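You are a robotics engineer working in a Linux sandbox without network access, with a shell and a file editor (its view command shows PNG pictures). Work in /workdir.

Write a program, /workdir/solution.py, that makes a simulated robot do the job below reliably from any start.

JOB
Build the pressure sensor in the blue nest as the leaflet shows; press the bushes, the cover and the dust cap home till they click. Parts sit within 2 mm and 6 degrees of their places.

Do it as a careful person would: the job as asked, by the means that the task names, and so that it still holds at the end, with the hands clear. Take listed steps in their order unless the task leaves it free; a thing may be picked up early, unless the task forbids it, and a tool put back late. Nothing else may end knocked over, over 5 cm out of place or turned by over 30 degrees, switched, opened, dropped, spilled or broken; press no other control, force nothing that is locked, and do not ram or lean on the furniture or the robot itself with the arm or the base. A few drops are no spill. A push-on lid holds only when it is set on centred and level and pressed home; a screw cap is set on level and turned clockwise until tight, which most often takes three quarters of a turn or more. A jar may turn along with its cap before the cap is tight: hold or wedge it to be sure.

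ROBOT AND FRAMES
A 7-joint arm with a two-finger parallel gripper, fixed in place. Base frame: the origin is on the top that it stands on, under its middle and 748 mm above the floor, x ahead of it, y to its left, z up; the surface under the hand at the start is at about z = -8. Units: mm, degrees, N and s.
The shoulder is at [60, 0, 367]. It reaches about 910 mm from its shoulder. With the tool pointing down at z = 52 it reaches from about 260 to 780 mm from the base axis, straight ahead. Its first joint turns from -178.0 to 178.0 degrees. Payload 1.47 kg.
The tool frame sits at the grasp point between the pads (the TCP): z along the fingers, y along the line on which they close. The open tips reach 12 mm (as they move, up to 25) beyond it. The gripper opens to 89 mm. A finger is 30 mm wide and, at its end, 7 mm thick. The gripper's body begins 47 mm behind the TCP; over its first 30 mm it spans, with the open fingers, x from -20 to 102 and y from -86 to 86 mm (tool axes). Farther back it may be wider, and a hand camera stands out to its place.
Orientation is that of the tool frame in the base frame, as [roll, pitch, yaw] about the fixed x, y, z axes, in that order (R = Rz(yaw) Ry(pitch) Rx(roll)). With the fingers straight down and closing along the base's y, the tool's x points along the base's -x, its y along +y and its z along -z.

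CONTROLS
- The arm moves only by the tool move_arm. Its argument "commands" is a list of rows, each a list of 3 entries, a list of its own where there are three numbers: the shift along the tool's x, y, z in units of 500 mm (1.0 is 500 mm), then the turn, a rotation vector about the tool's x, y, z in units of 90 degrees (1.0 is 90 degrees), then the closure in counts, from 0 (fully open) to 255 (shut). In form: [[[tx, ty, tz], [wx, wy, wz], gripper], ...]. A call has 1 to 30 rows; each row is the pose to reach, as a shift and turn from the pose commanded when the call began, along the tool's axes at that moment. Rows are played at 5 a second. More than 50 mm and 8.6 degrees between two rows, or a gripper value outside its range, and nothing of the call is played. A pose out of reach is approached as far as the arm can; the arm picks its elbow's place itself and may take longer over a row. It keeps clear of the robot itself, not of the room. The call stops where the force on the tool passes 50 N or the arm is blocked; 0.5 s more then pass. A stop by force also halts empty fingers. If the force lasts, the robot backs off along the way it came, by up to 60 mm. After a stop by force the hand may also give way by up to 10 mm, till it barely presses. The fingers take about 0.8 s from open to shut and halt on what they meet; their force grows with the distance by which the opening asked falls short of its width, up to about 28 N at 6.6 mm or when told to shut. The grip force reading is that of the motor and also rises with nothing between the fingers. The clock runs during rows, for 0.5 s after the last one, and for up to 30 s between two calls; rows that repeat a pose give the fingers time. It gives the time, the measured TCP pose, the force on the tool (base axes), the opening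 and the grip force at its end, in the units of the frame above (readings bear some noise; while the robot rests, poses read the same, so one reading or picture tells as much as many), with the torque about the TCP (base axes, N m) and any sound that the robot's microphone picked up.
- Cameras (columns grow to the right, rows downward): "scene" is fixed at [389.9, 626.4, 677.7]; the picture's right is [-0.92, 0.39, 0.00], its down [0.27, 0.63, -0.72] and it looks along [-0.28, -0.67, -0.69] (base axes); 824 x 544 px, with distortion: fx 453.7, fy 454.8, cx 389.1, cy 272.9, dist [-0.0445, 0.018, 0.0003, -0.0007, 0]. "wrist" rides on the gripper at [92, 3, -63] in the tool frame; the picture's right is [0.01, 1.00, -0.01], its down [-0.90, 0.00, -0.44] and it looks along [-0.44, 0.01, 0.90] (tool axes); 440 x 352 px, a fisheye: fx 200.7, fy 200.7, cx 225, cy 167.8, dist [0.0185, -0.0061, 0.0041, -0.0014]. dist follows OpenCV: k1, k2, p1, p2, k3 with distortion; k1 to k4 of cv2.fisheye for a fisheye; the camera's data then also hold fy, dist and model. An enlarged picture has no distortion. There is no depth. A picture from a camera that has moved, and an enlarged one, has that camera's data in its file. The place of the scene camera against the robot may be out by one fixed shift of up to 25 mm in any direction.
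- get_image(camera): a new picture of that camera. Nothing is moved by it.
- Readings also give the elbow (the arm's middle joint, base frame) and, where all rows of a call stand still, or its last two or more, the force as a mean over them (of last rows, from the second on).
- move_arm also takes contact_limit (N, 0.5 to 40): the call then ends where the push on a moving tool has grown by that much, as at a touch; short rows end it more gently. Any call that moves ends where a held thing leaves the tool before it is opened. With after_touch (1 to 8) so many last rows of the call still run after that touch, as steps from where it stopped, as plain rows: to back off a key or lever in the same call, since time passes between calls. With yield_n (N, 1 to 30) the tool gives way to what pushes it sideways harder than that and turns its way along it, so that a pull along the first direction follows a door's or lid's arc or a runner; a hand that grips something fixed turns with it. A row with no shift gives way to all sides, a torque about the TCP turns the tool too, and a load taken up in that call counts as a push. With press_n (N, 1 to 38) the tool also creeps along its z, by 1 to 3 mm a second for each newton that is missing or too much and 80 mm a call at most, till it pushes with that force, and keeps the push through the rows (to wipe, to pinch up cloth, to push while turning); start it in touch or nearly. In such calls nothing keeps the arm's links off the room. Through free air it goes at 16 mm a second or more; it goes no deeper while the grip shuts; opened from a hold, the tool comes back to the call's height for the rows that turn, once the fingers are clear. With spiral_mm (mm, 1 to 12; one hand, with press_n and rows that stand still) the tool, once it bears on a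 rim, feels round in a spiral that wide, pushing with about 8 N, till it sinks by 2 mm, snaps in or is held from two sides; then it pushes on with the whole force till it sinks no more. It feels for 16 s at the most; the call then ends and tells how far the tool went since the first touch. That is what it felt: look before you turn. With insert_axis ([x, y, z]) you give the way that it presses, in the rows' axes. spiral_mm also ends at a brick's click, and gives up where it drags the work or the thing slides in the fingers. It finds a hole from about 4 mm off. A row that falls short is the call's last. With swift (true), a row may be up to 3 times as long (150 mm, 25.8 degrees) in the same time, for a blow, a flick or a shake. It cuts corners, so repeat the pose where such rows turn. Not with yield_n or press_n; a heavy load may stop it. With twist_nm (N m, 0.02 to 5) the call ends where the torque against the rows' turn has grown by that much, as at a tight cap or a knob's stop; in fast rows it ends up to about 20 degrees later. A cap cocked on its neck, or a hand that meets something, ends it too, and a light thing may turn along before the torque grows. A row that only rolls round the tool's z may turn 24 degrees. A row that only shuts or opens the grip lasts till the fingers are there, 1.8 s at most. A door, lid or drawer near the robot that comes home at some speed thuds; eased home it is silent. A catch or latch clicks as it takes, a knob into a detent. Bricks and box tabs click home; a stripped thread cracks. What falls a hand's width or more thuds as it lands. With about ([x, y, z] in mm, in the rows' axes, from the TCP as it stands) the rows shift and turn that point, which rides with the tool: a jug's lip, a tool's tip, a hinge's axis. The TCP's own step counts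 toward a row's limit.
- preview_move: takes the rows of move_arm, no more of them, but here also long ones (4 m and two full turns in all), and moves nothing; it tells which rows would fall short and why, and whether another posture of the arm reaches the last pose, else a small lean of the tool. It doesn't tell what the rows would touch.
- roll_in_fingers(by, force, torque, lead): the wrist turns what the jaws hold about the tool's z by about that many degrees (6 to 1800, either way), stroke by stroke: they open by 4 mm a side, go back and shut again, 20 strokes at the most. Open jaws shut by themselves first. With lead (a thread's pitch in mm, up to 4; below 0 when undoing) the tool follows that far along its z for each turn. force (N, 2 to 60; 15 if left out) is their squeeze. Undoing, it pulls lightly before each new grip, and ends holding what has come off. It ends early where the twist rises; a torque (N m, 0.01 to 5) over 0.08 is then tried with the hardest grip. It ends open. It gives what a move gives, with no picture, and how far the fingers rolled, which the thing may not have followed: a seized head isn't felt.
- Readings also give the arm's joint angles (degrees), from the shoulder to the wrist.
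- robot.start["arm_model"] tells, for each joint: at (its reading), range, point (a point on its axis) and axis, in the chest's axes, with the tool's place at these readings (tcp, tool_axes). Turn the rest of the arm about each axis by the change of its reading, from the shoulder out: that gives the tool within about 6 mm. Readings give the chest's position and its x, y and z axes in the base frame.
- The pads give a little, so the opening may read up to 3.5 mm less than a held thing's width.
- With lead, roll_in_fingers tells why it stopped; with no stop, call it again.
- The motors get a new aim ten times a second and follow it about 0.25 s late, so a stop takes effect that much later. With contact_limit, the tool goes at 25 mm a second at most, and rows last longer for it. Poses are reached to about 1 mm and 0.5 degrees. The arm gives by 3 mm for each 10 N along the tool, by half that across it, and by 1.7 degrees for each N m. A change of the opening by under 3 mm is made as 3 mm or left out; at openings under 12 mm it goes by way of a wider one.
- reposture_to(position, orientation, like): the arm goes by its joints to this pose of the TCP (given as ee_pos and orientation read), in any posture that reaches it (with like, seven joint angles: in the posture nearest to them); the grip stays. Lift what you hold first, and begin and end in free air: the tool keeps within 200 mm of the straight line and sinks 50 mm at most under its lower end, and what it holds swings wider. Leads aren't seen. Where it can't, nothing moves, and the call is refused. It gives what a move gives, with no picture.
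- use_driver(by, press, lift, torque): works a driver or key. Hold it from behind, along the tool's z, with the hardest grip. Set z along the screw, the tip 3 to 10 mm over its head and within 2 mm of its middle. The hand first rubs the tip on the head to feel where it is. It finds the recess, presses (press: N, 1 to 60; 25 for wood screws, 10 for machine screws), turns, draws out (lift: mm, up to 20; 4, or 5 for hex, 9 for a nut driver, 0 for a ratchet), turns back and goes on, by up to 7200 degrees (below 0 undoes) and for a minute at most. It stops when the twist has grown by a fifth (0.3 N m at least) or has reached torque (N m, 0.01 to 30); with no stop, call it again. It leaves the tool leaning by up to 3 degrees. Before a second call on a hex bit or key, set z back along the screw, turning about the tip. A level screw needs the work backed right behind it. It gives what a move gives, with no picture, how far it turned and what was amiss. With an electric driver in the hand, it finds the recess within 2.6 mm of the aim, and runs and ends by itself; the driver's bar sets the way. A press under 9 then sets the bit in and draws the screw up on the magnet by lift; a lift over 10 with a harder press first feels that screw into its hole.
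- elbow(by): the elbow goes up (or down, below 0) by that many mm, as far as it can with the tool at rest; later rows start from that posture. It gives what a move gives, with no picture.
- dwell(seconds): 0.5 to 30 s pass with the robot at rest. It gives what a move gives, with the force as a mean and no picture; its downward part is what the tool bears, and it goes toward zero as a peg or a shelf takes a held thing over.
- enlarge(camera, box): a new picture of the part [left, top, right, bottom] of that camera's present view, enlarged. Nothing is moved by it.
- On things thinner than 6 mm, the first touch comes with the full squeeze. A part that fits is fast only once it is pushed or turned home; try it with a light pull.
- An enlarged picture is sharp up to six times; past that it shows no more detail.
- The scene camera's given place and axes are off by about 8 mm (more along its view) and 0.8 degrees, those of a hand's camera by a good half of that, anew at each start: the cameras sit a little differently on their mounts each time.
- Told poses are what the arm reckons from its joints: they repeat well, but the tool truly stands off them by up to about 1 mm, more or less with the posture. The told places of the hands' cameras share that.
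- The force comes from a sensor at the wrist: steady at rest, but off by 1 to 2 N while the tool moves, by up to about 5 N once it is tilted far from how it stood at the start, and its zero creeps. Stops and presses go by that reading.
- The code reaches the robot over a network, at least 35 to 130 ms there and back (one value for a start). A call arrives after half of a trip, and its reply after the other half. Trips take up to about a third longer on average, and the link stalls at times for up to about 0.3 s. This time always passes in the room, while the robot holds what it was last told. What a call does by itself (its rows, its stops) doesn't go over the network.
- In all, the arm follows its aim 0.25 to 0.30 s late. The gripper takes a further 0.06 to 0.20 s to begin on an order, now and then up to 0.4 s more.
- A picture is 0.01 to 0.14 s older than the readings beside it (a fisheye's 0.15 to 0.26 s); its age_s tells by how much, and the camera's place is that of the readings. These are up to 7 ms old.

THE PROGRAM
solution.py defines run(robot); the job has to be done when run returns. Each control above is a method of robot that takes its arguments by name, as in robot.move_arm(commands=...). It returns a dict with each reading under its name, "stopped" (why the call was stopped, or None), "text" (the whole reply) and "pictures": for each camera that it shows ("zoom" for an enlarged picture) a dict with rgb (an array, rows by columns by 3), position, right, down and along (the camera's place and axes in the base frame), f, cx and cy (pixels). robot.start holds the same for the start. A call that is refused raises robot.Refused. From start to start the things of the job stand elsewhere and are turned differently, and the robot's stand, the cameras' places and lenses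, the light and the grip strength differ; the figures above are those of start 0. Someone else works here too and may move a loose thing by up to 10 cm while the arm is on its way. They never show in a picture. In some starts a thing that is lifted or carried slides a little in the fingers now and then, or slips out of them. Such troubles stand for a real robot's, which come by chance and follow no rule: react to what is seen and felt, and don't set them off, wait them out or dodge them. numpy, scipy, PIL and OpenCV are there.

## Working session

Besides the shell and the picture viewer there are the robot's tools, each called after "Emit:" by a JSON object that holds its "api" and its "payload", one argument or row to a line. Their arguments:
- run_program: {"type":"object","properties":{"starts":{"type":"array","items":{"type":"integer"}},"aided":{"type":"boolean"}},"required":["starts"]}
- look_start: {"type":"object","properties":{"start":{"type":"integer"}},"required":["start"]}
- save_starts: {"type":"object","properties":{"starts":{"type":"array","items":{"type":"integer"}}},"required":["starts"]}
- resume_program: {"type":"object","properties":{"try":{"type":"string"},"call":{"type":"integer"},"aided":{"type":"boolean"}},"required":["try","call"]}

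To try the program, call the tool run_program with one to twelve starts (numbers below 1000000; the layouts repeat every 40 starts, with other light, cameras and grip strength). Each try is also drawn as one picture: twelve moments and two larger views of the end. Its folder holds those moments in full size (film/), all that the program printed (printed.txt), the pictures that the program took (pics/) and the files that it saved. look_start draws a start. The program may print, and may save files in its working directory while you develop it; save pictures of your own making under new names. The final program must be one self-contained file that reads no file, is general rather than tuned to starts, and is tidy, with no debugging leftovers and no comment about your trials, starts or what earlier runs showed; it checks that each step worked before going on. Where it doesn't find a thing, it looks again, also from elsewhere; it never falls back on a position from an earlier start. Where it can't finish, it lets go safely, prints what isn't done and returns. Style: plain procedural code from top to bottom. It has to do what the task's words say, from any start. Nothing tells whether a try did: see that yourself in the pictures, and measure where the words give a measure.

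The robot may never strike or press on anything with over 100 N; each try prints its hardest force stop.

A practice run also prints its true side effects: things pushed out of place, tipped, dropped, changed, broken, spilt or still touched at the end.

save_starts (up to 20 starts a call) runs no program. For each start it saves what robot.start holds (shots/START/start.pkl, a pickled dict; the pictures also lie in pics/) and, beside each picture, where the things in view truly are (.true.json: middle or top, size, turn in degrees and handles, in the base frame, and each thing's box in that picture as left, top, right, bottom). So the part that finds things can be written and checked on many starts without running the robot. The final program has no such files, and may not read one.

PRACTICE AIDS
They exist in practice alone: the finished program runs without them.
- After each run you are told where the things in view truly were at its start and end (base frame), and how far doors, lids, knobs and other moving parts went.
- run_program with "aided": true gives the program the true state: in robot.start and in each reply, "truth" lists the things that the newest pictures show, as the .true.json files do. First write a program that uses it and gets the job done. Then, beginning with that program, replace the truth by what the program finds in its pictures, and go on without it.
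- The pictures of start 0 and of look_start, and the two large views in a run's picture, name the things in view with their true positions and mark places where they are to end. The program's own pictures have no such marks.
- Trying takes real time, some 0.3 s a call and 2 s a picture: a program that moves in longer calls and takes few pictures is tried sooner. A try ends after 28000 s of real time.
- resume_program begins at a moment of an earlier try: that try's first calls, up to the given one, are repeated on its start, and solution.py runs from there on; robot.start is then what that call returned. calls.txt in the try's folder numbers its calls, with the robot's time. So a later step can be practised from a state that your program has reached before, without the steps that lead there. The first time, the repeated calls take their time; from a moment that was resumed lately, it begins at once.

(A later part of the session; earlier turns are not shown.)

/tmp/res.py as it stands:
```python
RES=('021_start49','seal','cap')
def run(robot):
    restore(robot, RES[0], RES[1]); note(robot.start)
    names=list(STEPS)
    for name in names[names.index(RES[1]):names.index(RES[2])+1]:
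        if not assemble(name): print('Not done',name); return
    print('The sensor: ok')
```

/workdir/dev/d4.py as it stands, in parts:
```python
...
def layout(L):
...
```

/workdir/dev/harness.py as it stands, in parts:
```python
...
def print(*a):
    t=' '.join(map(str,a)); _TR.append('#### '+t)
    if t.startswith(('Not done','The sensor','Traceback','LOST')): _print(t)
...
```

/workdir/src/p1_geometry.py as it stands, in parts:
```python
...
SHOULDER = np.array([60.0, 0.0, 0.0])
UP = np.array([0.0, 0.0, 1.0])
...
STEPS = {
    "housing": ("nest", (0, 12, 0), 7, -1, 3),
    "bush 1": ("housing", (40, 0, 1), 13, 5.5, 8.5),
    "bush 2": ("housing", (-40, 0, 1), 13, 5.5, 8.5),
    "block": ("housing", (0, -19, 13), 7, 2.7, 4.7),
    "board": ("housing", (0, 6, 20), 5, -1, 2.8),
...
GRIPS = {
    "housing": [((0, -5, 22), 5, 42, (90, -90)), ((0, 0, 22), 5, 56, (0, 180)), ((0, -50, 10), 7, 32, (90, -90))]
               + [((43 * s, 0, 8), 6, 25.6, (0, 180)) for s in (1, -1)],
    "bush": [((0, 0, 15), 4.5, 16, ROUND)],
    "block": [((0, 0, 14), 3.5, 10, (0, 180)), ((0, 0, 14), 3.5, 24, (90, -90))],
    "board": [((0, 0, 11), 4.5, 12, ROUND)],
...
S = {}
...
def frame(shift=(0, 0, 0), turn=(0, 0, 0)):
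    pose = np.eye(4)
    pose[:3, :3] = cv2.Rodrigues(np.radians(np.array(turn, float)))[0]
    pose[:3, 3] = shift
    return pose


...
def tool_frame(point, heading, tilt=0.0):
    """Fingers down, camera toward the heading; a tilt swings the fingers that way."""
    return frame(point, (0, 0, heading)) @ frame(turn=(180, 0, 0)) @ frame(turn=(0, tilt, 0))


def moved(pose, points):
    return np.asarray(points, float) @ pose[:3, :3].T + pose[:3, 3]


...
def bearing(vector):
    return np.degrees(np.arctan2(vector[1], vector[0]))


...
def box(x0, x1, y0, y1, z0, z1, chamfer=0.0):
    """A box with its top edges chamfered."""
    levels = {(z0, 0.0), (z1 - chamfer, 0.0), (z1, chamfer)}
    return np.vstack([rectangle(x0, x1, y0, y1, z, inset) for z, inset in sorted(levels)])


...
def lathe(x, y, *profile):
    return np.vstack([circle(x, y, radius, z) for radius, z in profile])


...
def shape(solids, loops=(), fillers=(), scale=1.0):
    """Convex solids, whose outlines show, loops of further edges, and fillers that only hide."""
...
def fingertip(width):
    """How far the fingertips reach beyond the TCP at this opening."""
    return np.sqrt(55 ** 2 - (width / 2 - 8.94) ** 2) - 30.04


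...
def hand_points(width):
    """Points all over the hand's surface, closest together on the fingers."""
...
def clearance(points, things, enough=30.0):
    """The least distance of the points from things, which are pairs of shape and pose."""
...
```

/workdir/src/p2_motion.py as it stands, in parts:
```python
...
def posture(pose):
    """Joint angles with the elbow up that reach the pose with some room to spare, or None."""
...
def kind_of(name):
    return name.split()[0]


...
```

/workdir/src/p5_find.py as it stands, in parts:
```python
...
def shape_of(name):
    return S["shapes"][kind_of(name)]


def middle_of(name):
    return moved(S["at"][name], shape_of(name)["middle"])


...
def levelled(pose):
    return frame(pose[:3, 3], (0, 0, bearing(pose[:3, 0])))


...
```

```bash
cd /workdir && cat src/p3*.py src/p4*.py
```

```text
# ---------------------------------------------------------------- pictures

def camera_of(picture):
    """The camera's pose as the robot tells it."""
    axes = np.column_stack([picture["right"], picture["down"], picture["along"]])
    return frame(picture["position"], Rotation.from_matrix(axes).as_rotvec(degrees=True))


def eye_of(picture):
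    """The camera's pose with the measured error of its mount taken out."""
    return picture["told"] @ S["mount"]


def through_lens(lens, points):
    """Pixels of points in the camera's frame."""
    if lens.get("model") != "fisheye":
        return points[..., :2] / np.maximum(points[..., 2:], 1) * lens["f"] + (lens["cx"], lens["cy"])
    off = np.maximum(norm(points[..., :2], axis=-1, keepdims=True), 1e-9)
    angle = np.arctan2(off, points[..., 2:])
    bent = np.minimum(angle, 1.4) ** 2
    angle = angle * (1 + sum(k * bent ** (i + 1) for i, k in enumerate(lens["dist"])))
    return points[..., :2] / off * angle * (lens["f"], lens["fy"]) + (lens["cx"], lens["cy"])


def pixels_of(picture, points):
    return through_lens(picture, moved(inv(eye_of(picture)), points))


def sampled(image, pixels):
    return cv2.remap(image, pixels.astype(np.float32), None, cv2.INTER_LINEAR, borderMode=cv2.BORDER_REPLICATE)


def snap(point=None, radius=0.0):
    """A picture from the hand's camera: its whole view, or enlarged on a ball round a point."""
    if point is None:
        reply = S["robot"].get_image(camera="wrist")
    else:
        seen = moved(inv(S["tool"] @ S["camera"] @ S["mount"]), point)
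        size = np.array(S["lens"]["rgb"].shape[1::-1])
        half = int(np.clip(S["lens"]["f"] * np.arctan(radius / norm(seen)), 20, size[1] / 2))
        u, v = np.clip(through_lens(S["lens"], seen), half, size - half).astype(int).tolist()
        reply = S["robot"].enlarge(camera="wrist", box=[u - half, v - half, u + half, v + half])
    picture = dict(reply["pictures"]["wrist" if point is None else "zoom"])
    tool = frame(picture["position"] - (S["tool"] @ S["camera"])[:3, 3]) @ S["tool"]
    picture.update(told=camera_of(picture), hand=(hand_shape(S["width"]), tool))
    picture["smooth"] = cv2.GaussianBlur((picture["rgb"].astype(np.float32) / 255) ** 1.4, (0, 0), 0.8)
    picture["tint"] = (picture["smooth"] + 0.004) / (picture["smooth"].sum(2, keepdims=True) + 0.012) ** 0.75
    return picture


def stand_over(point, distance, turned=0.0, tilted=0.0):
    """Brings the camera that far from the point, where it sees it past the open fingers."""
    sight = moved(frame(turn=(0, -14, 0)), UP) * distance + (S["camera"] @ S["mount"])[:3, 3]
    points = moving_points()
    options = itertools.product((0, 30, -30, 60, -60, 90, -90, 130, -130), (0, 10, -10, 20, -20, 30, 40, 50))
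    for turn, tilt in sorted(options, key=lambda option: abs(option[0]) + 2 * abs(option[1])):
        pose = tool_frame(point, bearing(point - SHOULDER) + turned + turn, tilted + tilt) @ frame(-sight)
        eye = (pose @ S["camera"])[:3, 3]
        tall = [(S["shapes"][name], S["at"][name]) for name in ("robot", "leaflet") if name in S["at"]]
        if room_at(pose, points) > 16 and not hidden(np.array([point]), eye, tall)[0] and travel(pose):
            play([pose])
            return True
    return False


def top_view(picture, middle, half, step):
    """The picture as laid flat on the level of the middle: its colours, their places, and which are in view."""
    ticks = np.arange(-half, half, step)
    places = np.stack(np.meshgrid(ticks, ticks, 0.0), -1)[:, :, 0] + middle
    pixels = pixels_of(picture, places)
    inside = ((pixels > 0) & (pixels < np.array(picture["rgb"].shape[1::-1]) - 1)).all(-1)
    return sampled(picture["rgb"], pixels).astype(np.float32), places, inside


def outline(picture, form, pose, others=(), step=4.0):
    """Points on the edges of a shape that the picture can show: in its frame, as pixels, and their normals."""
    points, normals = [], []
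    for number, corners in enumerate(form["solids"] + form["loops"]):
        pixels = pixels_of(picture, moved(pose, corners))
        order = np.arange(len(corners))
        if number < len(form["solids"]):
            order = cv2.convexHull(pixels.astype(np.float32), returnPoints=False).ravel()
        after = np.roll(order, -1)
        edges = pixels[after] - pixels[order]
        lengths = norm(edges, axis=1)
        ends = np.r_[0, np.cumsum(lengths)]
        along = np.arange(step / 2, min(ends[-1], 5000), step)
        i = np.searchsorted(ends, along) - 1
        share = ((along - ends[i]) / lengths[i])[:, None]
        points.append(corners[order[i]] * (1 - share) + corners[after[i]] * share)
        normals.append(edges[i, ::-1] * (1, -1) / lengths[i, None])
    points, normals = np.vstack(points), np.vstack(normals)
    places = moved(pose, points)
    pixels = pixels_of(picture, places)
    seen = ((pixels > 4) & (pixels < np.array(picture["rgb"].shape[1::-1]) - 5)).all(1)
    seen &= ~hidden(places, eye_of(picture)[:3, 3], [(form, pose)] + list(others))
    return points[seen], pixels[seen], normals[seen]


def nearest_edges(image, pixels, normals, reach):
    """How far along each normal the likeliest edge lies, and whether there is one."""
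    ticks = np.arange(-reach - 1, reach + 1.01, 0.5)
    lines = pixels[:, None] + normals[:, None] * ticks[:, None]
    across = normals[:, None, ::-1] * (1, -1)
    profile = sum(sampled(image, lines + across * side) for side in (-1.5, 0, 1.5)) / 3
    slope = 0.36 * norm(profile[:, 2:] - profile[:, :-2], axis=2) / (profile.mean((1, 2))[:, None] + 0.005) ** 0.64
    before, here, after, ticks = slope[:, :-2], slope[:, 1:-1], slope[:, 2:], ticks[2:-2]
    merit = ((here >= after) & (here > before)) * np.sqrt(here) * np.exp(-1.4 * (ticks / reach) ** 2)
    best = (np.arange(len(pixels)), merit.argmax(1))
    bend = np.minimum(before[best] - 2 * here[best] + after[best], -1e-9)
    return ticks[best[1]] + 0.25 * (before[best] - after[best]) / bend, (merit[best] > 0) & (here[best] > 0.012)


def adjust(views, spread, reaches):
    """Finds the small unknowns, of that spread, which lay shapes on the edges in pictures.

    A view is a picture, a shape, a function from the unknowns to its pose, and what may hide it.
    """
    spread = np.array(spread, float)
    unknowns = np.zeros(len(spread))
    for reach in reaches:
        slopes, misses = [np.zeros((0, len(spread)))], [np.zeros(0)]
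        for picture, form, place, others in views:
            points, pixels, normals = outline(picture, form, place(unknowns), others)
            if len(points) > 5:
                miss, found = nearest_edges(picture[form["layer"] if reach > 3 else "smooth"], pixels, normals, reach)
                nudged = [pixels_of(picture, moved(place(unknowns + 0.001 * nudge), points)) - pixels
                          for nudge in np.diag(spread)]
                slopes.append(1000 * (np.array(nudged) * normals).sum(2).T[found])
                misses.append(miss[found])
        slopes, misses = np.vstack(slopes), np.concatenate(misses)
        change = np.zeros(len(spread))
        for _ in range(12):
            weighted = slopes.T * 0.5 / (1 + ((slopes @ change - misses) / (0.25 * reach)) ** 2)
            change = np.linalg.solve(weighted @ slopes + np.eye(len(spread)), weighted @ misses - unknowns / spread)
        unknowns = unknowns + change * spread
    return unknowns


def edge_field(image, blur):
    """For each pixel the doubled direction across the edge there, of length up to 1 for a clear one."""
    dx, dy = (cv2.Sobel(image ** 0.36, cv2.CV_32F, i, 1 - i, scale=0.125) for i in (1, 0))
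    xx, yy, xy = (cv2.GaussianBlur(product.sum(2), (0, 0), blur) for product in (dx * dx, dy * dy, dx * dy))
    floor = 2 * np.median(xx + yy) + 0.008 ** 2
    return np.dstack([xx - yy, 2 * xy]) / (xx + yy + floor)[..., None]


def doubled(normals):
    return np.column_stack([normals[:, 0] ** 2 - normals[:, 1] ** 2, 2 * normals[:, 0] * normals[:, 1]])


def borne_out(picture, form, pose, others, layer):
    """For each point on the edges of a shape, whether the picture has such an edge there."""
    _, pixels, normals = outline(picture, form, pose, [picture["hand"]] + list(others))
    if len(pixels) < 12:
        return np.zeros(1000, bool)
    if layer + " field" not in picture:
        picture[layer + " field"] = edge_field(picture[layer], 0.8)
    miss, found = nearest_edges(picture[layer], pixels, normals, 3)
    aligned = (sampled(picture[layer + " field"], pixels[None])[0] * doubled(normals)).sum(1) > 0.5
    return found & aligned & (abs(miss) < 1.5)


def likeness(picture, form, pose, others=()):
    """The share of a shape's edges that the picture bears out."""
    return float(borne_out(picture, form, pose, others, "smooth").mean())


def evidence(picture, form, pose, others=()):
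    """How much speaks for a pose: the edges borne out, less a part of all that should show."""
    return sum((borne_out(picture, form, pose, others, layer) - 0.3).sum() for layer in {"smooth", form["layer"]})


def refine(picture, form, pose, spread, others=(), reaches=(6, 4, 3, 2)):
    """The pose nearby that fits the picture; spread is for its shifts and turns along the base's axes."""
    def place(unknowns):
        return frame(pose[:3, 3] + unknowns[:3], unknowns[3:]) @ frame(-pose[:3, 3]) @ pose
    return place(adjust([(picture, form, place, [picture["hand"]] + list(others))], spread, reaches))


def match(picture, form, guesses, reach, spread, others=(), keep=5):
    """Slides each guessed pose by up to reach mm on its level; gives the likeness and pose of the best fit."""
    eye = eye_of(picture)
    pixel = moved(inv(eye) @ guesses[0], form["middle"])[2] / picture["f"]
    shrink = min(1.0, pixel / min(form["size"] / 64, 1.0))
    span = int(reach / pixel * shrink) + 1
    small = cv2.resize(picture[form["layer"]], None, fx=shrink, fy=shrink, interpolation=cv2.INTER_AREA)
    field = np.pad(edge_field(small, 0.8), ((span, span + 1), (span, span + 1), (0, 0)))
    windows = np.lib.stride_tricks.sliding_window_view(field, (2 * span + 1, 2 * span + 1), (0, 1))
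    ranked = []
    for guess in guesses:
        _, pixels, normals = outline(picture, form, guess, [picture["hand"]] + list(others), 2.5 / shrink)
        if len(pixels) > 12:
            u, v = ((pixels + 0.5) * shrink).astype(int).T
            score = np.tensordot(doubled(normals).astype(np.float32), windows[v, u], 2) / len(pixels) ** 0.5
            shift = (np.array(np.unravel_index(score.argmax(), score.shape))[::-1] - span) / shrink
            middle = moved(guess, form["middle"])
            ray = eye[:3, :3] @ np.r_[pixels_of(picture, middle) + shift - (picture["cx"], picture["cy"]), picture["f"]]
            there = eye[:3, 3] + ray * (middle[2] - eye[2, 3]) / ray[2]
            ranked.append((score.max(), frame(there - middle) @ guess))
    ranked.sort(key=lambda entry: -entry[0])
    fits = [refine(picture, form, pose, spread, others, (2 + 2 / shrink, 2 + 1 / shrink, 3, 2))
            for _, pose in ranked[:keep]] or guesses[:1]
    pose = max(fits, key=lambda fit: evidence(picture, form, fit, others))
    return likeness(picture, form, pose, others), pose


# ---------------------------------------------------------------- the bench

def blueness(colours):
    return (colours[..., 2] - colours[..., 0]) / (colours[..., 2] + colours[..., 0] + 20.0)


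def nest_in(picture, middle, half):
    """Where a nest of nominal size would stand to look as it does in the picture, or None."""
    step = half / 200
    colours, places, inside = top_view(picture, middle, half, step)
    blue = blueness(colours)
    mask = (blue > np.median(blue[inside & (colours.min(2) > 90)]) + 0.17) & inside
    eye = eye_of(picture)[:3, 3]
    best = (0.45, None)
    for contour in cv2.findContours(mask.astype(np.uint8), cv2.RETR_EXTERNAL, cv2.CHAIN_APPROX_NONE)[0]:
        (u, v), sides, angle = cv2.minAreaRect(contour)
        ratios = np.sort(sides) * step / (128, 160)
        if (abs(ratios - 1.03) < 0.22).all():
            centre = eye + (places[int(v), int(u)] - eye) / ratios.mean()
            for yaw in np.array([0, 180]) + angle + 90 * (sides[0] < sides[1]):
                view = picture if half < 200 else snap(centre, 120)
                pose = refine(view, S["shapes"]["nest"], frame(centre, (0, 0, yaw)), (9, 9, 20, 0.5, 0.5, 4),
                              reaches=(16, 12, 8, 6, 4, 3, 2))
                best = max(best, (likeness(view, S["shapes"]["nest"], pose), pose), key=lambda entry: entry[0])
    return best[1]


def find_nest():
    """Looks down on the bench from one side after another till the nest shows."""
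    for radius, side in itertools.product((330, 480), (10, 55, -40, 95, -85)):
        pose = tool_frame(polar(radius, side, 340), side)
        if travel(pose):
            play([pose])
            picture = snap()
            nest = nest_in(picture, polar(radius + 50, side, 8), 450)
            if nest is not None:
                eye = eye_of(picture)[:3, 3]
                nest[:3, 3] = eye + (nest[:3, 3] - eye) * (eye[2] - 8) / (eye[2] - nest[2, 3])
                S["at"]["nest"] = frame(nest[:3, 3], (0, 0, bearing(nest[:3, 0])))
                return True
    return False


def find_leaflet():
    """Finds the leaflet's easel behind the nest by its three dark blue pictures, to keep clear of it."""
    nest = S["at"]["nest"]
    S["at"]["leaflet"] = nest @ frame((0, 330, -12))
    poses = np.array([nest @ frame((x, y, -12), (0, 0, yaw))
                      for x in range(-240, 241, 8) for y in range(250, 491, 8) for yaw in range(-21, 22, 3)])
    face = frame((0, -97, 0), (63.7, 0, 0))
    plates = np.array([(-147, 231, 0), (49, 52, 0), (150, 52, 0)])[:, None]
    for x, tilt in ((0, 60), (-120, 50), (120, 50)):
        point = moved(nest, (x, 270, 130))
        if stand_over(point, 400, wrapped(bearing(nest[:3, 1]) - bearing(point - SHOULDER)), tilt):
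            picture = snap()
            blue = blueness(picture["rgb"].astype(np.float32))
            blue = cv2.GaussianBlur(np.clip(blue - np.median(blue), 0.1, 0.3), (0, 0), 1.5)
            contrast = 0
            for sign, size in ((1, (33, 20, 0)), (-1, (50, 40, 0))):
                probes = moved(face, plates + circle(0, 0, 1, 0)[::2] * size).reshape(-1, 3)
                pixels = pixels_of(picture, probes @ poses[:, :3, :3].swapaxes(1, 2) + poses[:, None, :3, 3])
                contrast += sign * sampled(blue, pixels).reshape(-1, 3, 16).mean(2)
            score = contrast.mean(1) + contrast.min(1)
            if score.max() > 0.09:
                S["at"]["leaflet"] = poses[score.argmax()]
                return True
    return False


def fit_mount(pictures):
    """Finds the camera's mount, the nest's pose and the parts' scale from views of the nest."""
    nest, form, marks = S["at"]["nest"], S["shapes"]["nest"], rectangle(-60, 60, -60, 60, 0)
    sights = [(picture, nest_in(picture, nest[:3, 3], 160)) for picture in pictures]
    sights = [(picture, seen) for picture, seen in sights if seen is not None]
    if len(sights) < 4:
        return False

    def nest_pose(x):
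        return nest @ frame(x[6:9], (0, 0, x[9]))

    def misses(x):
        return np.ravel([moved(p["told"] @ frame(x[:3], x[3:6]), moved(inv(p["told"]) @ seen, marks) * (1 + x[10]))
                         - moved(nest_pose(x), marks * (1 + x[10])) for p, seen in sights])

    def as_told(told, change):
        x = rough + change
        return told @ inv(frame(x[:3], x[3:6])) @ inv(told) @ nest_pose(x) @ np.diag([1 + x[10]] * 3 + [1])

    rough = least_squares(misses, np.zeros(11), loss="soft_l1").x
    views = [(p, form, functools.partial(as_told, p["told"]), [p["hand"]]) for p, _ in sights]
    fine = rough + adjust(views, [3] * 3 + [1] * 3 + [3] * 3 + [1, 0.02], (6, 4, 3, 2, 2))
    S.update(mount=frame(fine[:3], fine[3:6]), scale=1 + fine[10], shapes=draw_shapes(1 + fine[10]))
    S["at"]["nest"] = nest_pose(fine)
    print("CAL", (fine - rough).round(2), fine.round(3), [round(likeness(p, S["shapes"]["nest"], S["at"]["nest"]), 2) for p, _ in sights])  # DEV
    return all(likeness(p, S["shapes"]["nest"], S["at"]["nest"]) > 0.4 for p, _ in sights)


def calibrate():
    """Looks at the nest from several sides, then ties the heights seen to the fingertips by a touch on it."""
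    middle = S["at"]["nest"][:3, 3]
    S.update(mount=np.eye(4), shapes=draw_shapes(1.0))
    views = ((230, 0, 35), (340, 0, 0), (230, -90, 0), (230, 90, 0), (190, 0, 0))
    if not fit_mount([snap(middle, 125) for view in views if stand_over(middle, *view)]):
        return False
    middle = S["at"]["nest"][:3, 3]
    S["table"] = middle[2] - 12 * S["scale"]
    touch = tool_frame(middle + UP * fingertip(0), bearing(middle - SHOULDER))
    open_to(0)
    if not travel(raised(touch, 25)) or not glide(raised(touch, 5)) or glide(raised(touch, -6), 1, contact_limit=2.5):
        return False
    play([S["aim"]] * 6, press_n=4)
    error = S["tool"][2, 3] - touch[2, 3]
    print("TOUCH", round(error, 2))  # DEV
    glide(raised(touch, 40))
    S["mount"] = inv(S["camera"]) @ frame(-UP * error) @ S["camera"] @ S["mount"]
    S["at"]["nest"] = raised(S["at"]["nest"], error)
    S["table"] += error
    return True


def begin(robot):
    S.clear()
    S.update(robot=robot, arm=robot.start["arm_model"], lens=robot.start["pictures"]["wrist"], mount=np.eye(4),
             shapes=draw_shapes(1.0), at={"robot": np.eye(4)}, table=0.0, held=None, closure=None, done=[])
    note(robot.start)
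    S["aim"] = S["tool"].copy()
    S["camera"] = inv(S["tool"]) @ camera_of(S["lens"])
    open_to(WIDE)
```

```bash
cd /workdir && cat src/p5*.py dev/harness.py dev/d4.py dev/ed.py; cat tr.sh rs.sh
```

```text
# ---------------------------------------------------------------- finding the parts

def shape_of(name):
    return S["shapes"][kind_of(name)]


def middle_of(name):
    return moved(S["at"][name], shape_of(name)["middle"])


def level_at(point):
    """The height of the bench, the tray or the nest under a point."""
    for name, half, top in (("tray", (125, 70), 8), ("nest", (80, 64), 0)):
        if name in S["at"] and (abs(moved(inv(S["at"][name]), point)[:2]) < np.multiply(half, S["scale"])).all():
            return S["at"][name][2, 3] + top * S["scale"]
    return S["table"]


def surface_behind(point, eye):
    """Where the line of sight through a point meets the bench or what stands on it."""
    heights = S["table"] + np.arange(90, -0.1, -0.5)
    points = eye + np.outer((heights - eye[2]) / (point[2] - eye[2]), point - eye)
    behind = hidden(points, eye, surroundings("robot", "leaflet"))
    return points[behind.argmax() if behind.any() else -1]


def resting(kind, attitude, point, level):
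    """The pose of a part in that attitude which rests on the level with its middle over the point."""
    form, turn = S["shapes"][kind], frame(turn=turn_of(attitude))
    x, y, _ = point - moved(turn, form["middle"])
    return frame((x, y, level - moved(turn, form["corners"])[:, 2].min())) @ turn


def grown(mask, size):
    return cv2.dilate(mask.astype(np.uint8), np.ones((size, size), np.uint8)) > 0


def blots_in(picture, middle, half):
    """Coloured and dark patches that may be parts, each as a place and the kinds that it may be."""
    colours, places, inside = top_view(picture, np.r_[middle[:2], S["table"] + 12], half, 2.0)
    eye = eye_of(picture)[:3, 3]

    def behind(things):
        mask = hidden(places[::2, ::2].reshape(-1, 3), eye, things).reshape(inside[::2, ::2].shape)
        mask = cv2.resize(mask.astype(np.uint8), inside.shape[::-1], interpolation=cv2.INTER_NEAREST)
        return grown(mask, 9)

    inside &= ~behind([picture["hand"]] + [(shape_of(name), S["at"][name]) for name in ("robot", "leaflet")])
    if inside.sum() < 500:
        return []
    nest = behind([(shape_of("nest"), raised(S["at"]["nest"], 8))])
    colours = cv2.GaussianBlur(colours / np.median(colours[inside & ~nest], 0), (0, 0), 0.7)
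    hue, saturation, value = cv2.split(cv2.cvtColor(colours, cv2.COLOR_RGB2HSV))
    blots = []
    for centre, least, join in ((128, 0.25, 4), (218, 0.33, 6), (28, 0.33, 2)):
        mask = inside & (saturation > least) & (abs(wrapped(hue - centre)) < 48) & ~(nest & (centre == 218))
        count, labels = cv2.connectedComponents(grown(mask, join).astype(np.uint8))
        for blot in (mask & (labels == label) for label in range(1, count)):
            if 18 < blot.sum() < 1200:
                tint = centre + np.median(wrapped(hue[blot] - centre))
                kinds = [kind for kind in HUES if abs(tint - HUES[kind]) < (20 if centre < 90 else 45)]
                points = places[blot]
                ends = np.array_split(points[points[:, points.std(0).argmax()].argsort()], 2)
                pair = centre < 90 and np.ptp(points, axis=0).max() > 36
                blots += [(part.mean(0), kinds) for part in (ends if pair else [points])]
    plain = inside & ~nest & ~grown(saturation > 0.33, 3)
    light = np.log(np.minimum(value, 1.15) + 0.03)
    dark = cv2.morphologyEx(light * plain, cv2.MORPH_BLACKHAT, np.ones((51, 51), np.uint8))
    rough = cv2.morphologyEx(light, cv2.MORPH_GRADIENT, np.ones((3, 3), np.uint8))
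    dark, rough = (cv2.GaussianBlur(np.minimum(layer, 0.5) * plain, (0, 0), 13) for layer in (dark, rough))
    peaks = (dark == cv2.dilate(dark, np.ones((25, 25), np.uint8))) & (dark > 0.14) & (rough > 0.075)
    return blots + [(place, ["housing", "cover"]) for place in places[peaks]]


def recognise(picture, kind, place, reach):
    """The likeness and pose of a part of this kind that shows near the place: upright, tumbled or propped up."""
    form, eye, others = S["shapes"][kind], eye_of(picture)[:3, 3], [(shape_of(n), S["at"][n]) for n in S["done"]]
    level = surface_behind(place, eye)[2]
    if kind in STANDS and "tray" not in S["at"]:
        level = S["table"] + STANDS[kind][2] * S["scale"]
    point = eye + (place - eye) * (level + form["middle"][2] - eye[2]) / (place[2] - eye[2])

    def fit(angle):
        leans = [frame(turn=moved(spin(side), (angle, 0, 0))) for side in range(0, PERIODS[kind] * bool(angle) or 1, 90)]
        guesses = [resting(kind, spin(yaw) @ leaning, point, level)
                   for leaning in leans for yaw in range(0, 360 if angle % 180 else PERIODS[kind] or 1, 6)]
        return match(picture, form, guesses, reach, (3, 3, 5, 4, 4, 4) if angle else (3, 3, 5, 0.3, 0.3, 4), others)[1]

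    fits = [fit(angle) for angle in (0,) + LEANS.get(kind, ())]
    if S["done"] and max(likeness(picture, form, pose, others) for pose in fits) < 0.7:
        fits += [fit(angle) for angle in (15, 35, 60)]
    pose = max(fits, key=lambda pose: evidence(picture, form, pose, others) * (1.15 if lean(pose) < 3 else 1))
    print("   rec", picture["id"], kind, [(round(lean(f)), round(likeness(picture, form, f), 2), round(evidence(picture, form, f))) for f in fits])  # DEV
    return likeness(picture, form, pose, others) * coloured_as(picture, kind, pose, others), pose


def coloured_as(picture, kind, pose, others):
    """Whether the picture has a part's colour along its edges."""
    _, pixels, normals = outline(picture, S["shapes"][kind], pose, [picture["hand"]] + others)
    if kind not in HUES or not len(pixels):
        return True
    colours = sampled(picture["smooth"], pixels + normals * np.array([-3, 3])[:, None, None])
    hue, saturation, _ = cv2.split(cv2.cvtColor(colours, cv2.COLOR_RGB2HSV))
    S["col"] = ((abs(wrapped(hue - HUES[kind])) < 45) & (saturation > 0.35)).any(0).mean()  # DEV
    return ((abs(wrapped(hue - HUES[kind])) < 45) & (saturation > 0.35)).any(0).mean() > 0.3


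def examine(place, kinds, reach):
    """Takes a close picture of a place and notes the missing part of one of these kinds that is there, if any."""
    picture = snap(place, reach + 0.5 * max(shape_of(kind)["size"] for kind in kinds))
    share, pose, kind = max((recognise(picture, kind, place, reach) + (kind,) for kind in kinds), key=lambda fit: fit[0])
    names = [name for name in STEPS if kind_of(name) == kind]
    missing = [name for name in names if name not in S["at"]]
    if missing and share > 0.6 and all(norm((S["at"][name] - pose)[:2, 3]) > 12 for name in names if name in S["at"]):
        S["at"][missing[0]] = pose
        report(missing[0], [picture], share)  # DEV


def search(point):
    """Looks over the bench round a point and notes the parts that were not known there."""
    point = polar(np.clip(radius_of(point), 260, 720), np.clip(bearing(point - SHOULDER), -100, 105), S["table"])
    if not stand_over(point, 400):
        return
    for place, kinds in blots_in(snap(point, 230), point, 320):
        names = [name for name in STEPS if kind_of(name) in kinds]
        known = [name for name in names if name in S["at"]]
        if known != names and all(norm((middle_of(n) - place)[:2]) > 0.5 * shape_of(n)["size"] + 4 for n in known):
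            examine(place, kinds, 35 if "housing" in kinds else 20)


def search_anew(point):
    """Forgets the parts on the bench round a point, since they may have been moved, and looks for them again."""
    for name in STEPS:
        if name in S["at"] and norm(middle_of(name) - point) < 120 < norm(middle_of(name) - middle_of("nest")):
            del S["at"][name]
    search(point)


def find_tray():
    """Finds the kitting tray from the soft parts that it holds."""
    guesses = []
    for a, b in itertools.combinations([name for name in STANDS if name in S["at"]], 2):
        turn = spin(bearing(middle_of(b) - middle_of(a)) - bearing(np.subtract(STANDS[b], STANDS[a])))
        x, y, _ = middle_of(a) - moved(turn, STANDS[a]) * S["scale"]
        guesses.append(frame((x, y, S["table"])) @ turn)
    for tilt in (0, 25):
        if guesses and "tray" not in S["at"] and stand_over(guesses[0][:3, 3], 280, 0, tilt):
            share, pose = match(snap(guesses[0][:3, 3], 150), shape_of("tray"), guesses, 5, (3, 3, 0.2, 0.1, 0.1, 3))
            print("TRAY", round(share, 2))  # DEV
            if share > 0.4:
                S["at"]["tray"] = pose


def search_bench(names):
    """Goes over the bench, patch by patch, till these parts are found."""
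    patches = ((300, -110), (300, 110), (0, 110), (0, -110), (-280, 40), (-280, -150), (460, 0), (150, 0), (-150, 0),
               (-430, 100), (150, -240), (150, 220), (-150, 220), (460, 220), (460, -220))
    for x, y in patches:
        if any(name not in S["at"] for name in names):
            search(moved(S["at"]["nest"], (x, y, 0)))
    return all(name in S["at"] for name in names)


def neighbours(name):
    """What may hide some of a part."""
    return surroundings(name, "robot", "leaflet", "tray")


def close_up(name, margin=4):
    return snap(middle_of(name), 0.6 * shape_of(name)["size"] + margin)


def levelled(pose):
    return frame(pose[:3, 3], (0, 0, bearing(pose[:3, 0])))


def fit_upright(picture, form, pose, level, others):
    """Fits an upright part that rests on a known level; its size in the picture has a say in its height."""
    pose = refine(picture, form, levelled(pose), (1, 1, 1, 0.01, 0.01, 1), others, (8, 6, 4, 3, 2))
    if abs(pose[2, 3] - level) > 3:
        return pose
    ray = pose[:3, 3] - eye_of(picture)[:3, 3]
    height = level + np.clip((pose[2, 3] - level) / 2, -0.35, 0.35)
    pose = frame(ray * (height - pose[2, 3]) / ray[2]) @ pose
    return refine(picture, form, pose, (1, 1, 0.001, 0.01, 0.01, 1), others, (4, 3, 2))


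def in_nest(pose):
    return norm((pose[:3, 3] - middle_of("nest"))[:2]) < 60


def sight(name):
    """Fits a part's pose to a close picture of it.  True if it is there."""
    form, others, picture = shape_of(name), neighbours(name), close_up(name, 6 + 0.3 * STEPS[name][2] * in_nest(S["at"][name]))
    heights = np.arange(0, STEPS[name][2] + 2, 3) if in_nest(S["at"][name]) else [0]
    _, pose = match(picture, form, [raised(S["at"][name], height) for height in heights], 8, (2, 2, 3, 4, 4, 4), others)
    pose = refine(picture, form, pose, (2, 2, 3, 4, 4, 4), others, (10, 8, 6, 4, 3, 2))
    share = likeness(picture, form, pose, others)
    if lean(pose) < 2.5 and not in_nest(pose):
        level = min(level_at(pose[:3, 3]), S["table"] + 15 * S["scale"], key=lambda z: abs(z - pose[2, 3]))
        pose = fit_upright(picture, form, pose, level, others)
    if not PERIODS[kind_of(name)]:
        pose = pose @ spin(-turn_of(inv(S["at"][name]) @ pose)[2])
    there = share > 0.5 and coloured_as(picture, kind_of(name), pose, others)
    if there:
        S["at"][name] = pose
    report(name, [picture], share)  # DEV
    return there


def locate(name):
    """Finds a part: where it was last seen, else round that spot, else on the nest or anywhere on the bench."""
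    for _ in range(3):
        if name in S["at"]:
            point = middle_of(name)
            if any(stand_over(point, 170, *view) and sight(name) for view in ((0, -15), (50, 5))):
                return True
            del S["at"][name]
            search_anew(point)
            for place in [point] + list(moved(S["at"]["nest"], rectangle(-40, 40, -35, 35, 15))):
                if name not in S["at"] and stand_over(place, 300):
                    examine(place, [kind_of(name)], 48)
        if not search_bench([name]):
            break
    return False




# ======== development harness
import pickle as _pk, time as _tm, traceback as _tb
_LOG=[]; np.set_printoptions(suppress=True,linewidth=220)
_snap=snap
def snap(point=None,radius=0.0):
    import sys
    p=_snap(point,radius)
    q={k:v for k,v in p.items() if k not in('smooth','hand','tint')}
    q.update(tag=sys._getframe(1).f_code.co_name,point=point,radius=radius,tool=S['tool'],width=S['width'],truth=_W.truth,mount=S['mount'],at=dict(S['at']),table=S['table'],scale=S.get('scale'),held=S['held'],grasp=S.get('grasp'),call=_W.n)
    p['id']=len(_LOG); _LOG.append(q); return p
class _W:
    truth=None; n=0
    def __init__(s,r): s.r=r; s.start=r.start; s.Refused=r.Refused
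    def __getattr__(s,k):
        def f(**kw):
            try: o=getattr(s.r,k)(**kw)
            except s.r.Refused as e: print('   REFUSED',k,str(e)[:200],np.round(kw.get('position',0)),np.round(kw.get('like',0))); raise
            _W.n+=1
            if 'truth' in o: _W.truth=o['truth']
            if k in('move_arm','reposture_to'):
                _TR.append('%d %s %s %s %s F%s w%s g%s j%s %s %s %s'%(_W.n,o['t'],k[:3],o['ee_pos'],o['orientation'],o['ft_force'],o['gripper_width'],o['gripper_force'],[round(j) for j in o['joint angles']],{a:b for a,b in kw.items() if a not in('commands','position','like','orientation')} or '',(o['stopped'] or '')[:110],o.get('heard') or ''))
                if o.get('heard') or (o['stopped'] and 'as much as was asked' not in o['stopped']): print('   !',_W.n,o['ee_pos'],o['stopped'],o.get('heard'))
            return o
        return f
_TR=[]
_print=print
def print(*a):
    t=' '.join(map(str,a)); _TR.append('#### '+t)
    if t.startswith(('Not done','The sensor','Traceback','LOST')): _print(t)
_run=run
def run(robot):
    t=_tm.time(); c=_tm.process_time()
    try: _run(_W(robot))
    except Exception: print(_tb.format_exc())
    finally:
        _pk.dump(dict(pics=_LOG,S={k:v for k,v in S.items() if k not in('robot','shapes')}),open('log.pkl','wb'))
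        open('trace.txt','w').write('\n'.join(_TR))
        _print('real %.0f cpu %.0f'%(_tm.time()-t,_tm.process_time()-c))
_NM={'open housing':'housing','flanged bush':'bush','contact block':'block','circuit board':'board','gel ring':'ring','cover gasket':'gasket','stem cover':'cover','stem seal':'seal','dust cap':'cap'}
def mark(p,name,pose): _LOG[p['id']]['fit']=(name,pose)
def report(name,pictures,shares):
    M=S['at'][name]; s=''
    for p in pictures: mark(p,name,M)
    ts=[t for t in _W.truth or [] if _NM.get(t['name'])==kind_of(name)]
    if ts:
        t=min(ts,key=lambda t:norm(t['centre']-M[:3,3])); s='err %s tilt %s'%((middle_of(name)-t['centre']).round(1),t.get('tilt'))
    print('  see',[p['id'] for p in pictures],np.round(shares,2),'lean %.1f'%lean(M),s)
_assemble=assemble
def assemble(name):
    _pk.dump({k:v for k,v in S.items() if k not in('robot','shapes')},open('ck_%s.pkl'%name.replace(' ',''),'wb')); print('== STEP',name,'call',_W.n)
    return _assemble(name)
def restore(robot,run,name):
    S.update(_pk.load(open('/workdir/runs/%s/ck_%s.pkl'%(run,name.replace(' ','')),'rb'))); S.update(robot=robot,shapes=draw_shapes(S['scale']))
# offline planner check: d4.py from to [shift]
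exec(open('/workdir/dev/off.py').read())
P=load('/workdir/runs/029_start89'); base=dict(S)
T=pickle.load(open('/workdir/dev/truth40.pkl','rb')); N=pickle.load(open('/workdir/dev/nest40.pkl','rb'))
def swing(goal,joints):
    S['aim']=goal.copy(); S['tool']=goal.copy(); S['reply']=dict(S['reply'],stopped=None); S['reply']['joint angles']=list(joints); return True
def play(*a,**k): return True
def layout(L):
    S.update(base); ts=T[L]; h=[t for t in ts if t['name']=='open housing'][0]
    k=h['size'][0]/106; S.update(scale=k,shapes=draw_shapes(k),table=h['foot_top_z'][0],held=None,done=[],width=30)
    at={'robot':np.eye(4),'nest':frame((N[L][0],N[L][1],S['table']+12*k),(0,0,N[L][2]))}; at['leaflet']=at['nest']@frame((0,380,-12)); S['at']=at
    for t in ts:
        n=NM.get(t['name']) or {'leaflet':'leaflet','kitting board':'tray'}[t['name']]
        if n=='bush': n='bush 2' if 'bush 1' in at else 'bush 1'
        at[n]=true_pose(t); at[n][2,3]=S['table']+k*min((0,8,15),key=lambda z:abs(S['table']+z*k-at[n][2,3]))
    if 'tray' not in at and 'ring' in at and 'gasket' in at:
        turn=spin(bearing(middle_of('gasket')-middle_of('ring'))-bearing(np.subtract(STANDS['gasket'],STANDS['ring'])))
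        x,y,_=middle_of('ring')-moved(turn,STANDS['ring'])*k; at['tray']=frame((x,y,S['table']))@turn
def trial(name):
    out=''
    S['tried']=[]
    for n in range(4):
        S['held']=None
        if not stand_over(middle_of(name),170,0,-15): return out+' NOVIEW'
        t=time.time(); hold,place=plan_for(name); t=time.time()-t
        if t>8: out+=' (%.0fs)'%t
        if hold is None: return out+' NOPLAN r=%.0f %s'%(radius_of(middle_of(name)),middle_of(name).round())
        tool=S['at'][name]@inv(hold[1]); S['width']=hold[3]; S['tried'].append(tool)
        if not travel(raised(tool,LIFT)): out+=' notravel'; continue
        S['at'].pop(name); S.update(held=name,grasp=hold[1],width=hold[2])
        if place is None:
            seat=best_seat(name,hold[1],hold[2])[1]
            return out+('' if travel(raised(seat@inv(hold[1]),STEPS[name][2]+28)) else ' NOCARRY')
        out+=' fetch(%.0f>%.0f,lean %.0f)'%(180-lean(tool),180-lean(place@inv(hold[1])),lean(place))
        if not travel(raised(place@inv(hold[1]),LIFT)): out+=' NOCARRY'
        S['at'][name]=place
    return out+' LOOP'
if __name__=='__main__':
  for L in range(int(sys.argv[1]),int(sys.argv[2])):
    layout(L); line=''
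    for name in STEPS:
        if name in S['at']:
            o=trial(name)
            if o: line+=' | '+name+o
        S['held']=None; S['at'][name]=seats_of(name)[0]
    print(L,line,flush=True)
import glob
def sub(a,b):
    fs=[f for f in sorted(glob.glob('/workdir/src/p*.py')) if a in open(f).read()]
    assert len(fs)==1,(a,fs)
    s=open(fs[0]).read(); assert s.count(a)==1,(a,s.count(a)); open(fs[0],'w').write(s.replace(a,b))
def redef(name,text):
    import re
    for f in sorted(glob.glob('/workdir/src/p*.py')):
        s=open(f).read(); m=re.search(r'^def %s\(.*?(?=\n\n\n)'%name,s,re.S|re.M)
        if m:
            t=text.strip('\n')
            open(f,'w').write(s[:m.start()]+t+s[m.end()+(0 if t else 3):]); return
    raise KeyError(name)
grep -h '^####' /workdir/runs/$1*/trace.txt | cut -c6-420
# rs.sh RUN from to [extra]
cd /workdir; (echo "RES=('$1','$2','$3')"; cat dev/res.py $4) > /tmp/res.py; sh mk.sh /tmp/res.py; grep "== STEP $2" runs/$1/trace.txt
```

```bash
cd /workdir && ls shots | head -60 | tr '\n' ' '; ls shots/25 shots/25/pics; cat dev/off.py; cat dev/res.py; cat > /tmp/q.py <<'E'
exec(open('/workdir/dev/d4.py').read().split("if __name__")[0])
for L in range(40):
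    layout(L)
    s=''
    for n in STEPS:
        if n in S['at']:
            m=middle_of(n)
            if m[0]<230 and -200<m[1]<290: s+=' %s %s'%(n,m.round())
        else: s+=' (%s?)'%n
    print(L,S['at']['nest'][:3,3].round(),round(bearing(S['at']['nest'][:3,0])),round(S['table']),s)
E
python3 /tmp/q.py
```

```text
0 1 10 11 12 13 14 15 16 17 18 19 2 20 21 22 23 24 25 26 27 28 29 3 30 31 32 33 34 35 36 37 38 39 4 5 6 7 8 9 shots/25:
pics
start.pkl

shots/25/pics:
000_scene.json
000_scene.png
000_scene.true.json
000_wrist.json
000_wrist.png
000_wrist.true.json
import glob,pickle,sys,time
exec(''.join(open(f).read() for f in sorted(glob.glob('/workdir/src/p*.py'))))
np.set_printoptions(suppress=True,precision=2,linewidth=200)
def load(run):
    d=pickle.load(open(run+'/log.pkl','rb')); S.clear(); S.update(d['S']); S['shapes']=draw_shapes(S.get('scale',1.0))
    for i,p in enumerate(d['pics']): p['id']=i
    return d['pics']
def prep(p):
    p['hand']=(hand_shape(p['width']),p['tool']); p['smooth']=cv2.GaussianBlur((p["rgb"].astype(np.float32)/255)**1.4,(0,0),0.8); p["tint"]=(p["smooth"]+0.004)/(p["smooth"].sum(2,keepdims=True)+0.012)**0.75; return p
def over(p,things,k=1,text='',gam=.8,others=None):
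    im=cv2.resize((255*(p['rgb']/255)**gam).astype(np.uint8),None,fx=k,fy=k,interpolation=cv2.INTER_CUBIC if k>=1 else cv2.INTER_AREA)
    for n,(f,M) in enumerate(things):
        _,u,_=outline(p,f,M,[t for j,t in enumerate(things) if j!=n] if others is None else others,3/k)
        u=((u+.5)*k-.5).round().astype(int); im[u[:,1],u[:,0]]=(255,0,255)
    cv2.putText(im,text,(3,13),0,.42,(255,0,0),1); return im
def save(ims,n,name='s'):
    h=max(i.shape[0] for i in ims); w=max(i.shape[1] for i in ims)
    ims=[np.pad(i,((0,h-i.shape[0]),(0,w-i.shape[1]),(0,0))) for i in ims]
    while len(ims)%n: ims.append(ims[0]*0)
    cv2.imwrite(f'/workdir/view/{name}.png',np.vstack([np.hstack(ims[i:i+n]) for i in range(0,len(ims),n)])[...,::-1])
def runs(*pre): return sorted(sum([glob.glob('/workdir/runs/%s*'%p) for p in pre],[]),key=lambda r:(int(r.split('start')[-1])%40,r))
NM={'open housing':'housing','flanged bush':'bush','contact block':'block','circuit board':'board','gel ring':'ring','cover gasket':'gasket','stem cover':'cover','stem seal':'seal','dust cap':'cap'}
def true_pose(t):
    M=frame(t['centre'][:2]+[t['foot_top_z'][0]],(0,0,t['yaw']))
    return M@frame((0,13*S['scale'],0)) if t['name']=='open housing' else M
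def run(robot):
    restore(robot, RES[0], RES[1]); note(robot.start)
    names=list(STEPS)
    for name in names[names.index(RES[1]):names.index(RES[2])+1]:
        if not assemble(name): print('Not done',name); return
    print('The sensor: ok')
0 [286. 225.   5.] -3 -8  housing [117. 282.   5.]
1 [439. -86.   7.] 131 -6  cover [219. 225.  19.]
2 [292. 234.   6.] 179 -6 
3 [326. 241.   6.] 180 -7  cover [171. 224.  18.]
4 [254. 288.   9.] 179 -3 
5 [ 355. -155.    6.] -51 -6 
6 [360. 191.   3.] 4 -10  housing [182. 114.   3.] bush 1 [202. 270.  -1.]
7 [360. 258.  12.] 179 0  cover [190. 244.  23.]
8 [ 459. -156.    6.] -49 -7 
9 [319.   1.   3.] -42 -8  cover [ 37. 287.  13.]
10 [393.  -3.   8.] -47 -4 
11 [455. 140.  10.] 44 -3 
12 [319. 283.   5.] 2 -7  bush 1 [172. 177.   1.]
13 [360. 230.   5.] 174 -6 
14 [381. 249.  10.] 0 -1  housing [197. 223.  11.]
15 [ 270. -330.    2.] -85 -9  cover [217.  42.  12.]
16 [356. 229.   4.] 173 -8 
17 [461. 248.   3.] -35 -9  cover [151. 255.  13.]
18 [338. 237.  10.] 175 -1  cover [125. 265.  21.]
19 [284. -55.  10.] 131 -2  cover [167. 279.  21.]
20 [210. 507.  10.] 94 -2  ring [168. 201.  17.] seal [188. 154.  15.] cap [ 60. 232.   6.]
21 [ 441. -145.   12.] -52 -1  cover [225.  22.  24.]
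22 [ 257. -116.    3.] -88 -9 
23 [ 387. -259.    5.] 175 -6  cap [ 210. -113.    2.]
24 [357.   7.   8.] -43 -5  cover [203. 274.  20.]
25 [241. 360.  10.] 93 -2  bush 2 [197. 271.   6.] board [ 228. -106.    5.] cap [144. 127.   6.]
26 [251. 405.  11.] -94 -2  bush 1 [144. 208.   7.] ring [213. 173.  18.] seal [203. 122.  16.]
27 [ 224. -228.   10.] -95 -3 
28 [334. -60.   6.] 135 -6 
29 [389. -51.  12.] -45 0  bush 1 [165. -81.   8.] cover [176. 260.  23.]
30 [371. 219.   7.] -4 -5  cover [180. 284.  18.]
31 [321. 259.   4.] 6 -9 
32 [390. 182.   3.] -1 -9  housing [182. 199.   4.]
33 [374. -28.   6.] -45 -6  housing [202. 154.   7.]
34 [ 184. -291.   11.] -97 -1  cover [206. -13.  21.]
35 [281. 241.   9.] 7 -4 
36 [403. 219.   9.] 173 -4 
37 [197. 551.   4.] 6 -8 
38 [349. 229.   4.] -2 -8  cover [120. 256.  14.]
39 [ 287. -293.   11.] -83 -1 
```

View /workdir/shots/25/pics/000_scene.png

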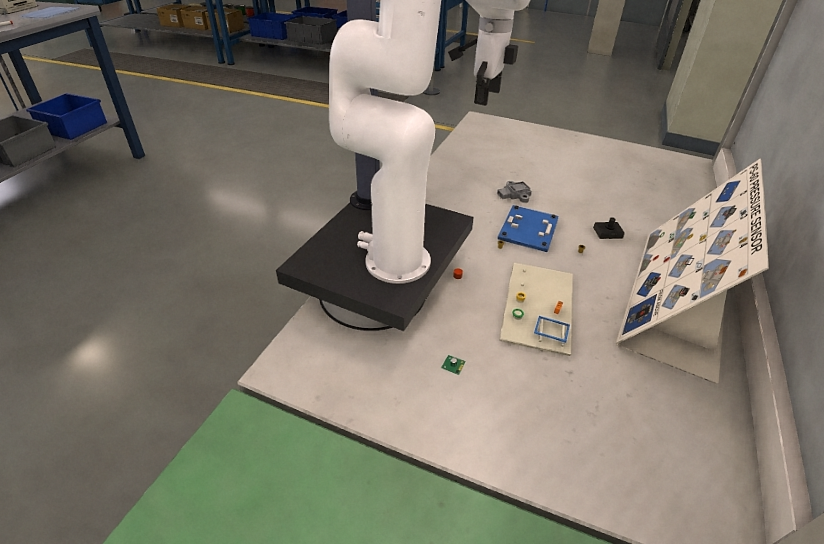

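View /workdir/shots/26/pics/000_scene.png

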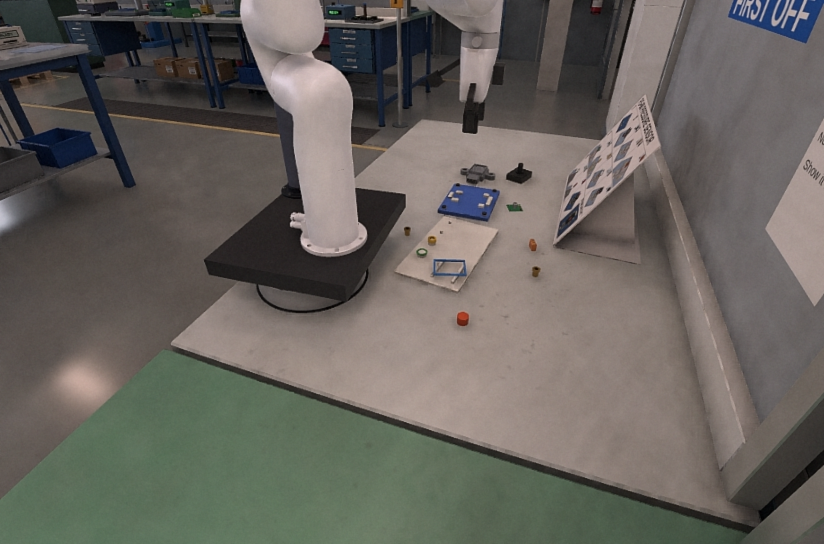

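```bash
cd /workdir && cat > /tmp/q.py <<'E'
exec(open('/workdir/dev/d4.py').read().split("if __name__")[0])
for L,name in ((25,'cap'),(20,'cap'),(26,'bush 1')):
    layout(L); S['tried']=[]
    S['shapes']['robot']=shape([box(-138, 137, -130, 217, 66, 98), lathe(60, 0, (63, 98), (63, 420)),lathe(-100, 170, (35, 98), (35, 900))])
    spot,depth,width,_=GRIPS[kind_of(name)][0]
    print(L,middle_of(name).round(), bearing(middle_of(name)-SHOULDER))
    base_=levelled(S['at'][name]); base_=frame(base_[:3,3])
    for heading in (0,30,60,90,120,180,210,240,270):
      for tilt in (-20,-30,-40,-50,20,30,40,50):
        axes=base_@tool_frame(spot,heading,tilt)
        out=[]
        for corner in (np.clip(30*axes[2,0],-12,12),0):
            tool=axes@frame((corner,0,depth-fingertip(width)))
            pts=moved(tool,hand_points(width+6))
            c=clearance(np.vstack([pts,pts+12*UP]),[(shape_of('robot'),np.eye(4))])
            j=posture(tool); j2=posture(tool@frame((0,0,-52)))
            out.append((round(c),round(pts[:,2].min()-S['table'],1),None if j is None else j.round().tolist(),j2 is not None))
        if max(o[0] for o in out)>3 and out[0][2] or out[1][2] and out[1][0]>3: print('  ',heading,tilt,out)
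print(S['arm']['range'])
E
python3 /tmp/q.py
```

```text
25 [144. 127.   6.] 56.51865934487948
   0 -20 [(-5, np.float64(3.5), [53.0, 15.0, 4.0, 170.0, 69.0, 17.0, -14.0], True), (4, np.float64(0.0), [50.0, 17.0, 4.0, 169.0, 66.0, 16.0, -14.0], True)]
   0 -30 [(-1, np.float64(3.9), [41.0, 18.0, 2.0, 166.0, 47.0, 27.0, -5.0], True), (8, np.float64(-2.1), [39.0, 20.0, 2.0, 164.0, 45.0, 26.0, -5.0], True)]
   0 -40 [(4, np.float64(-0.2), [33.0, 24.0, 2.0, 159.0, 35.0, 38.0, -1.0], True), (12, np.float64(-7.9), [31.0, 26.0, 2.0, 157.0, 34.0, 37.0, -2.0], True)]
   0 -50 [(8, np.float64(-20.2), [27.0, 31.0, 2.0, 151.0, 28.0, 48.0, -0.0], True), (16, np.float64(-29.3), [26.0, 33.0, 2.0, 149.0, 28.0, 48.0, -0.0], True)]
20 [ 60. 232.   6.] 90.0
   90 -20 [(1, np.float64(3.5), [90.0, 19.0, 0.0, 158.0, 0.0, 23.0, 0.0], True), (9, np.float64(0.0), [90.0, 21.0, 0.0, 156.0, 0.0, 23.0, 0.0], True)]
   90 -30 [(5, np.float64(3.9), [90.0, 24.0, 0.0, 148.0, 0.0, 37.0, 0.0], True), (12, np.float64(-2.1), [90.0, 26.0, 0.0, 146.0, 0.0, 38.0, 0.0], True)]
   90 -40 [(9, np.float64(-0.2), [90.0, 31.0, 0.0, 138.0, 0.0, 51.0, 0.0], True), (18, np.float64(-7.9), [90.0, 33.0, 0.0, 136.0, 0.0, 51.0, 0.0], True)]
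   90 -50 [(12, np.float64(-20.2), [90.0, 39.0, 0.0, 128.0, 0.0, 63.0, 0.0], True), (20, np.float64(-29.3), [90.0, 41.0, 0.0, 126.0, 0.0, 63.0, 0.0], True)]
26 [144. 208.   7.] 68.00887008282287
   0 -30 [(-1, np.float64(9.1), [52.0, 20.0, 3.0, 157.0, 49.0, 31.0, 6.0], True), (7, np.float64(3.1), [50.0, 22.0, 3.0, 155.0, 48.0, 31.0, 6.0], True)]
   0 -40 [(2, np.float64(5.0), [44.0, 25.0, 2.0, 150.0, 42.0, 42.0, 6.0], True), (11, np.float64(-2.7), [43.0, 27.0, 2.0, 149.0, 41.0, 42.0, 5.0], True)]
   0 -50 [(6, np.float64(-15.2), [39.0, 32.0, 2.0, 143.0, 37.0, 53.0, 5.0], True), (15, np.float64(-24.4), [38.0, 35.0, 2.0, 141.0, 37.0, 53.0, 5.0], True)]
   30 -40 [(-1, np.float64(5.0), [54.0, 28.0, 1.0, 144.0, 21.0, 48.0, 5.0], True), (7, np.float64(-2.7), [53.0, 30.0, 1.0, 142.0, 20.0, 47.0, 5.0], True)]
   30 -50 [(3, np.float64(-15.2), [51.0, 36.0, 1.0, 134.0, 19.0, 59.0, 5.0], True), (10, np.float64(-24.4), [50.0, 38.0, 1.0, 132.0, 18.0, 59.0, 5.0], True)]
   60 -40 [(-2, np.float64(5.0), [65.0, 29.0, 0.0, 140.0, 4.0, 50.0, 1.0], True), (5, np.float64(-2.7), [65.0, 32.0, 0.0, 138.0, 4.0, 50.0, 1.0], True)]
   60 -50 [(-1, np.float64(-15.2), [64.0, 37.0, 0.0, 130.0, 4.0, 63.0, 1.0], True), (8, np.float64(-24.4), [64.0, 40.0, 0.0, 128.0, 4.0, 63.0, 1.0], True)]
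   90 -50 [(-2, np.float64(-15.2), [78.0, 37.0, -1.0, 131.0, -11.0, 62.0, -3.0], True), (7, np.float64(-24.4), [78.0, 39.0, -1.0, 129.0, -10.0, 62.0, -3.0], True)]
[[-175.0, 175.0], [-116.0, 118.0], [-175.0, 175.0], [-3.0, 181.0], [-175.0, 175.0], [-95.0, 178.0], [-175.0, 175.0]]
```

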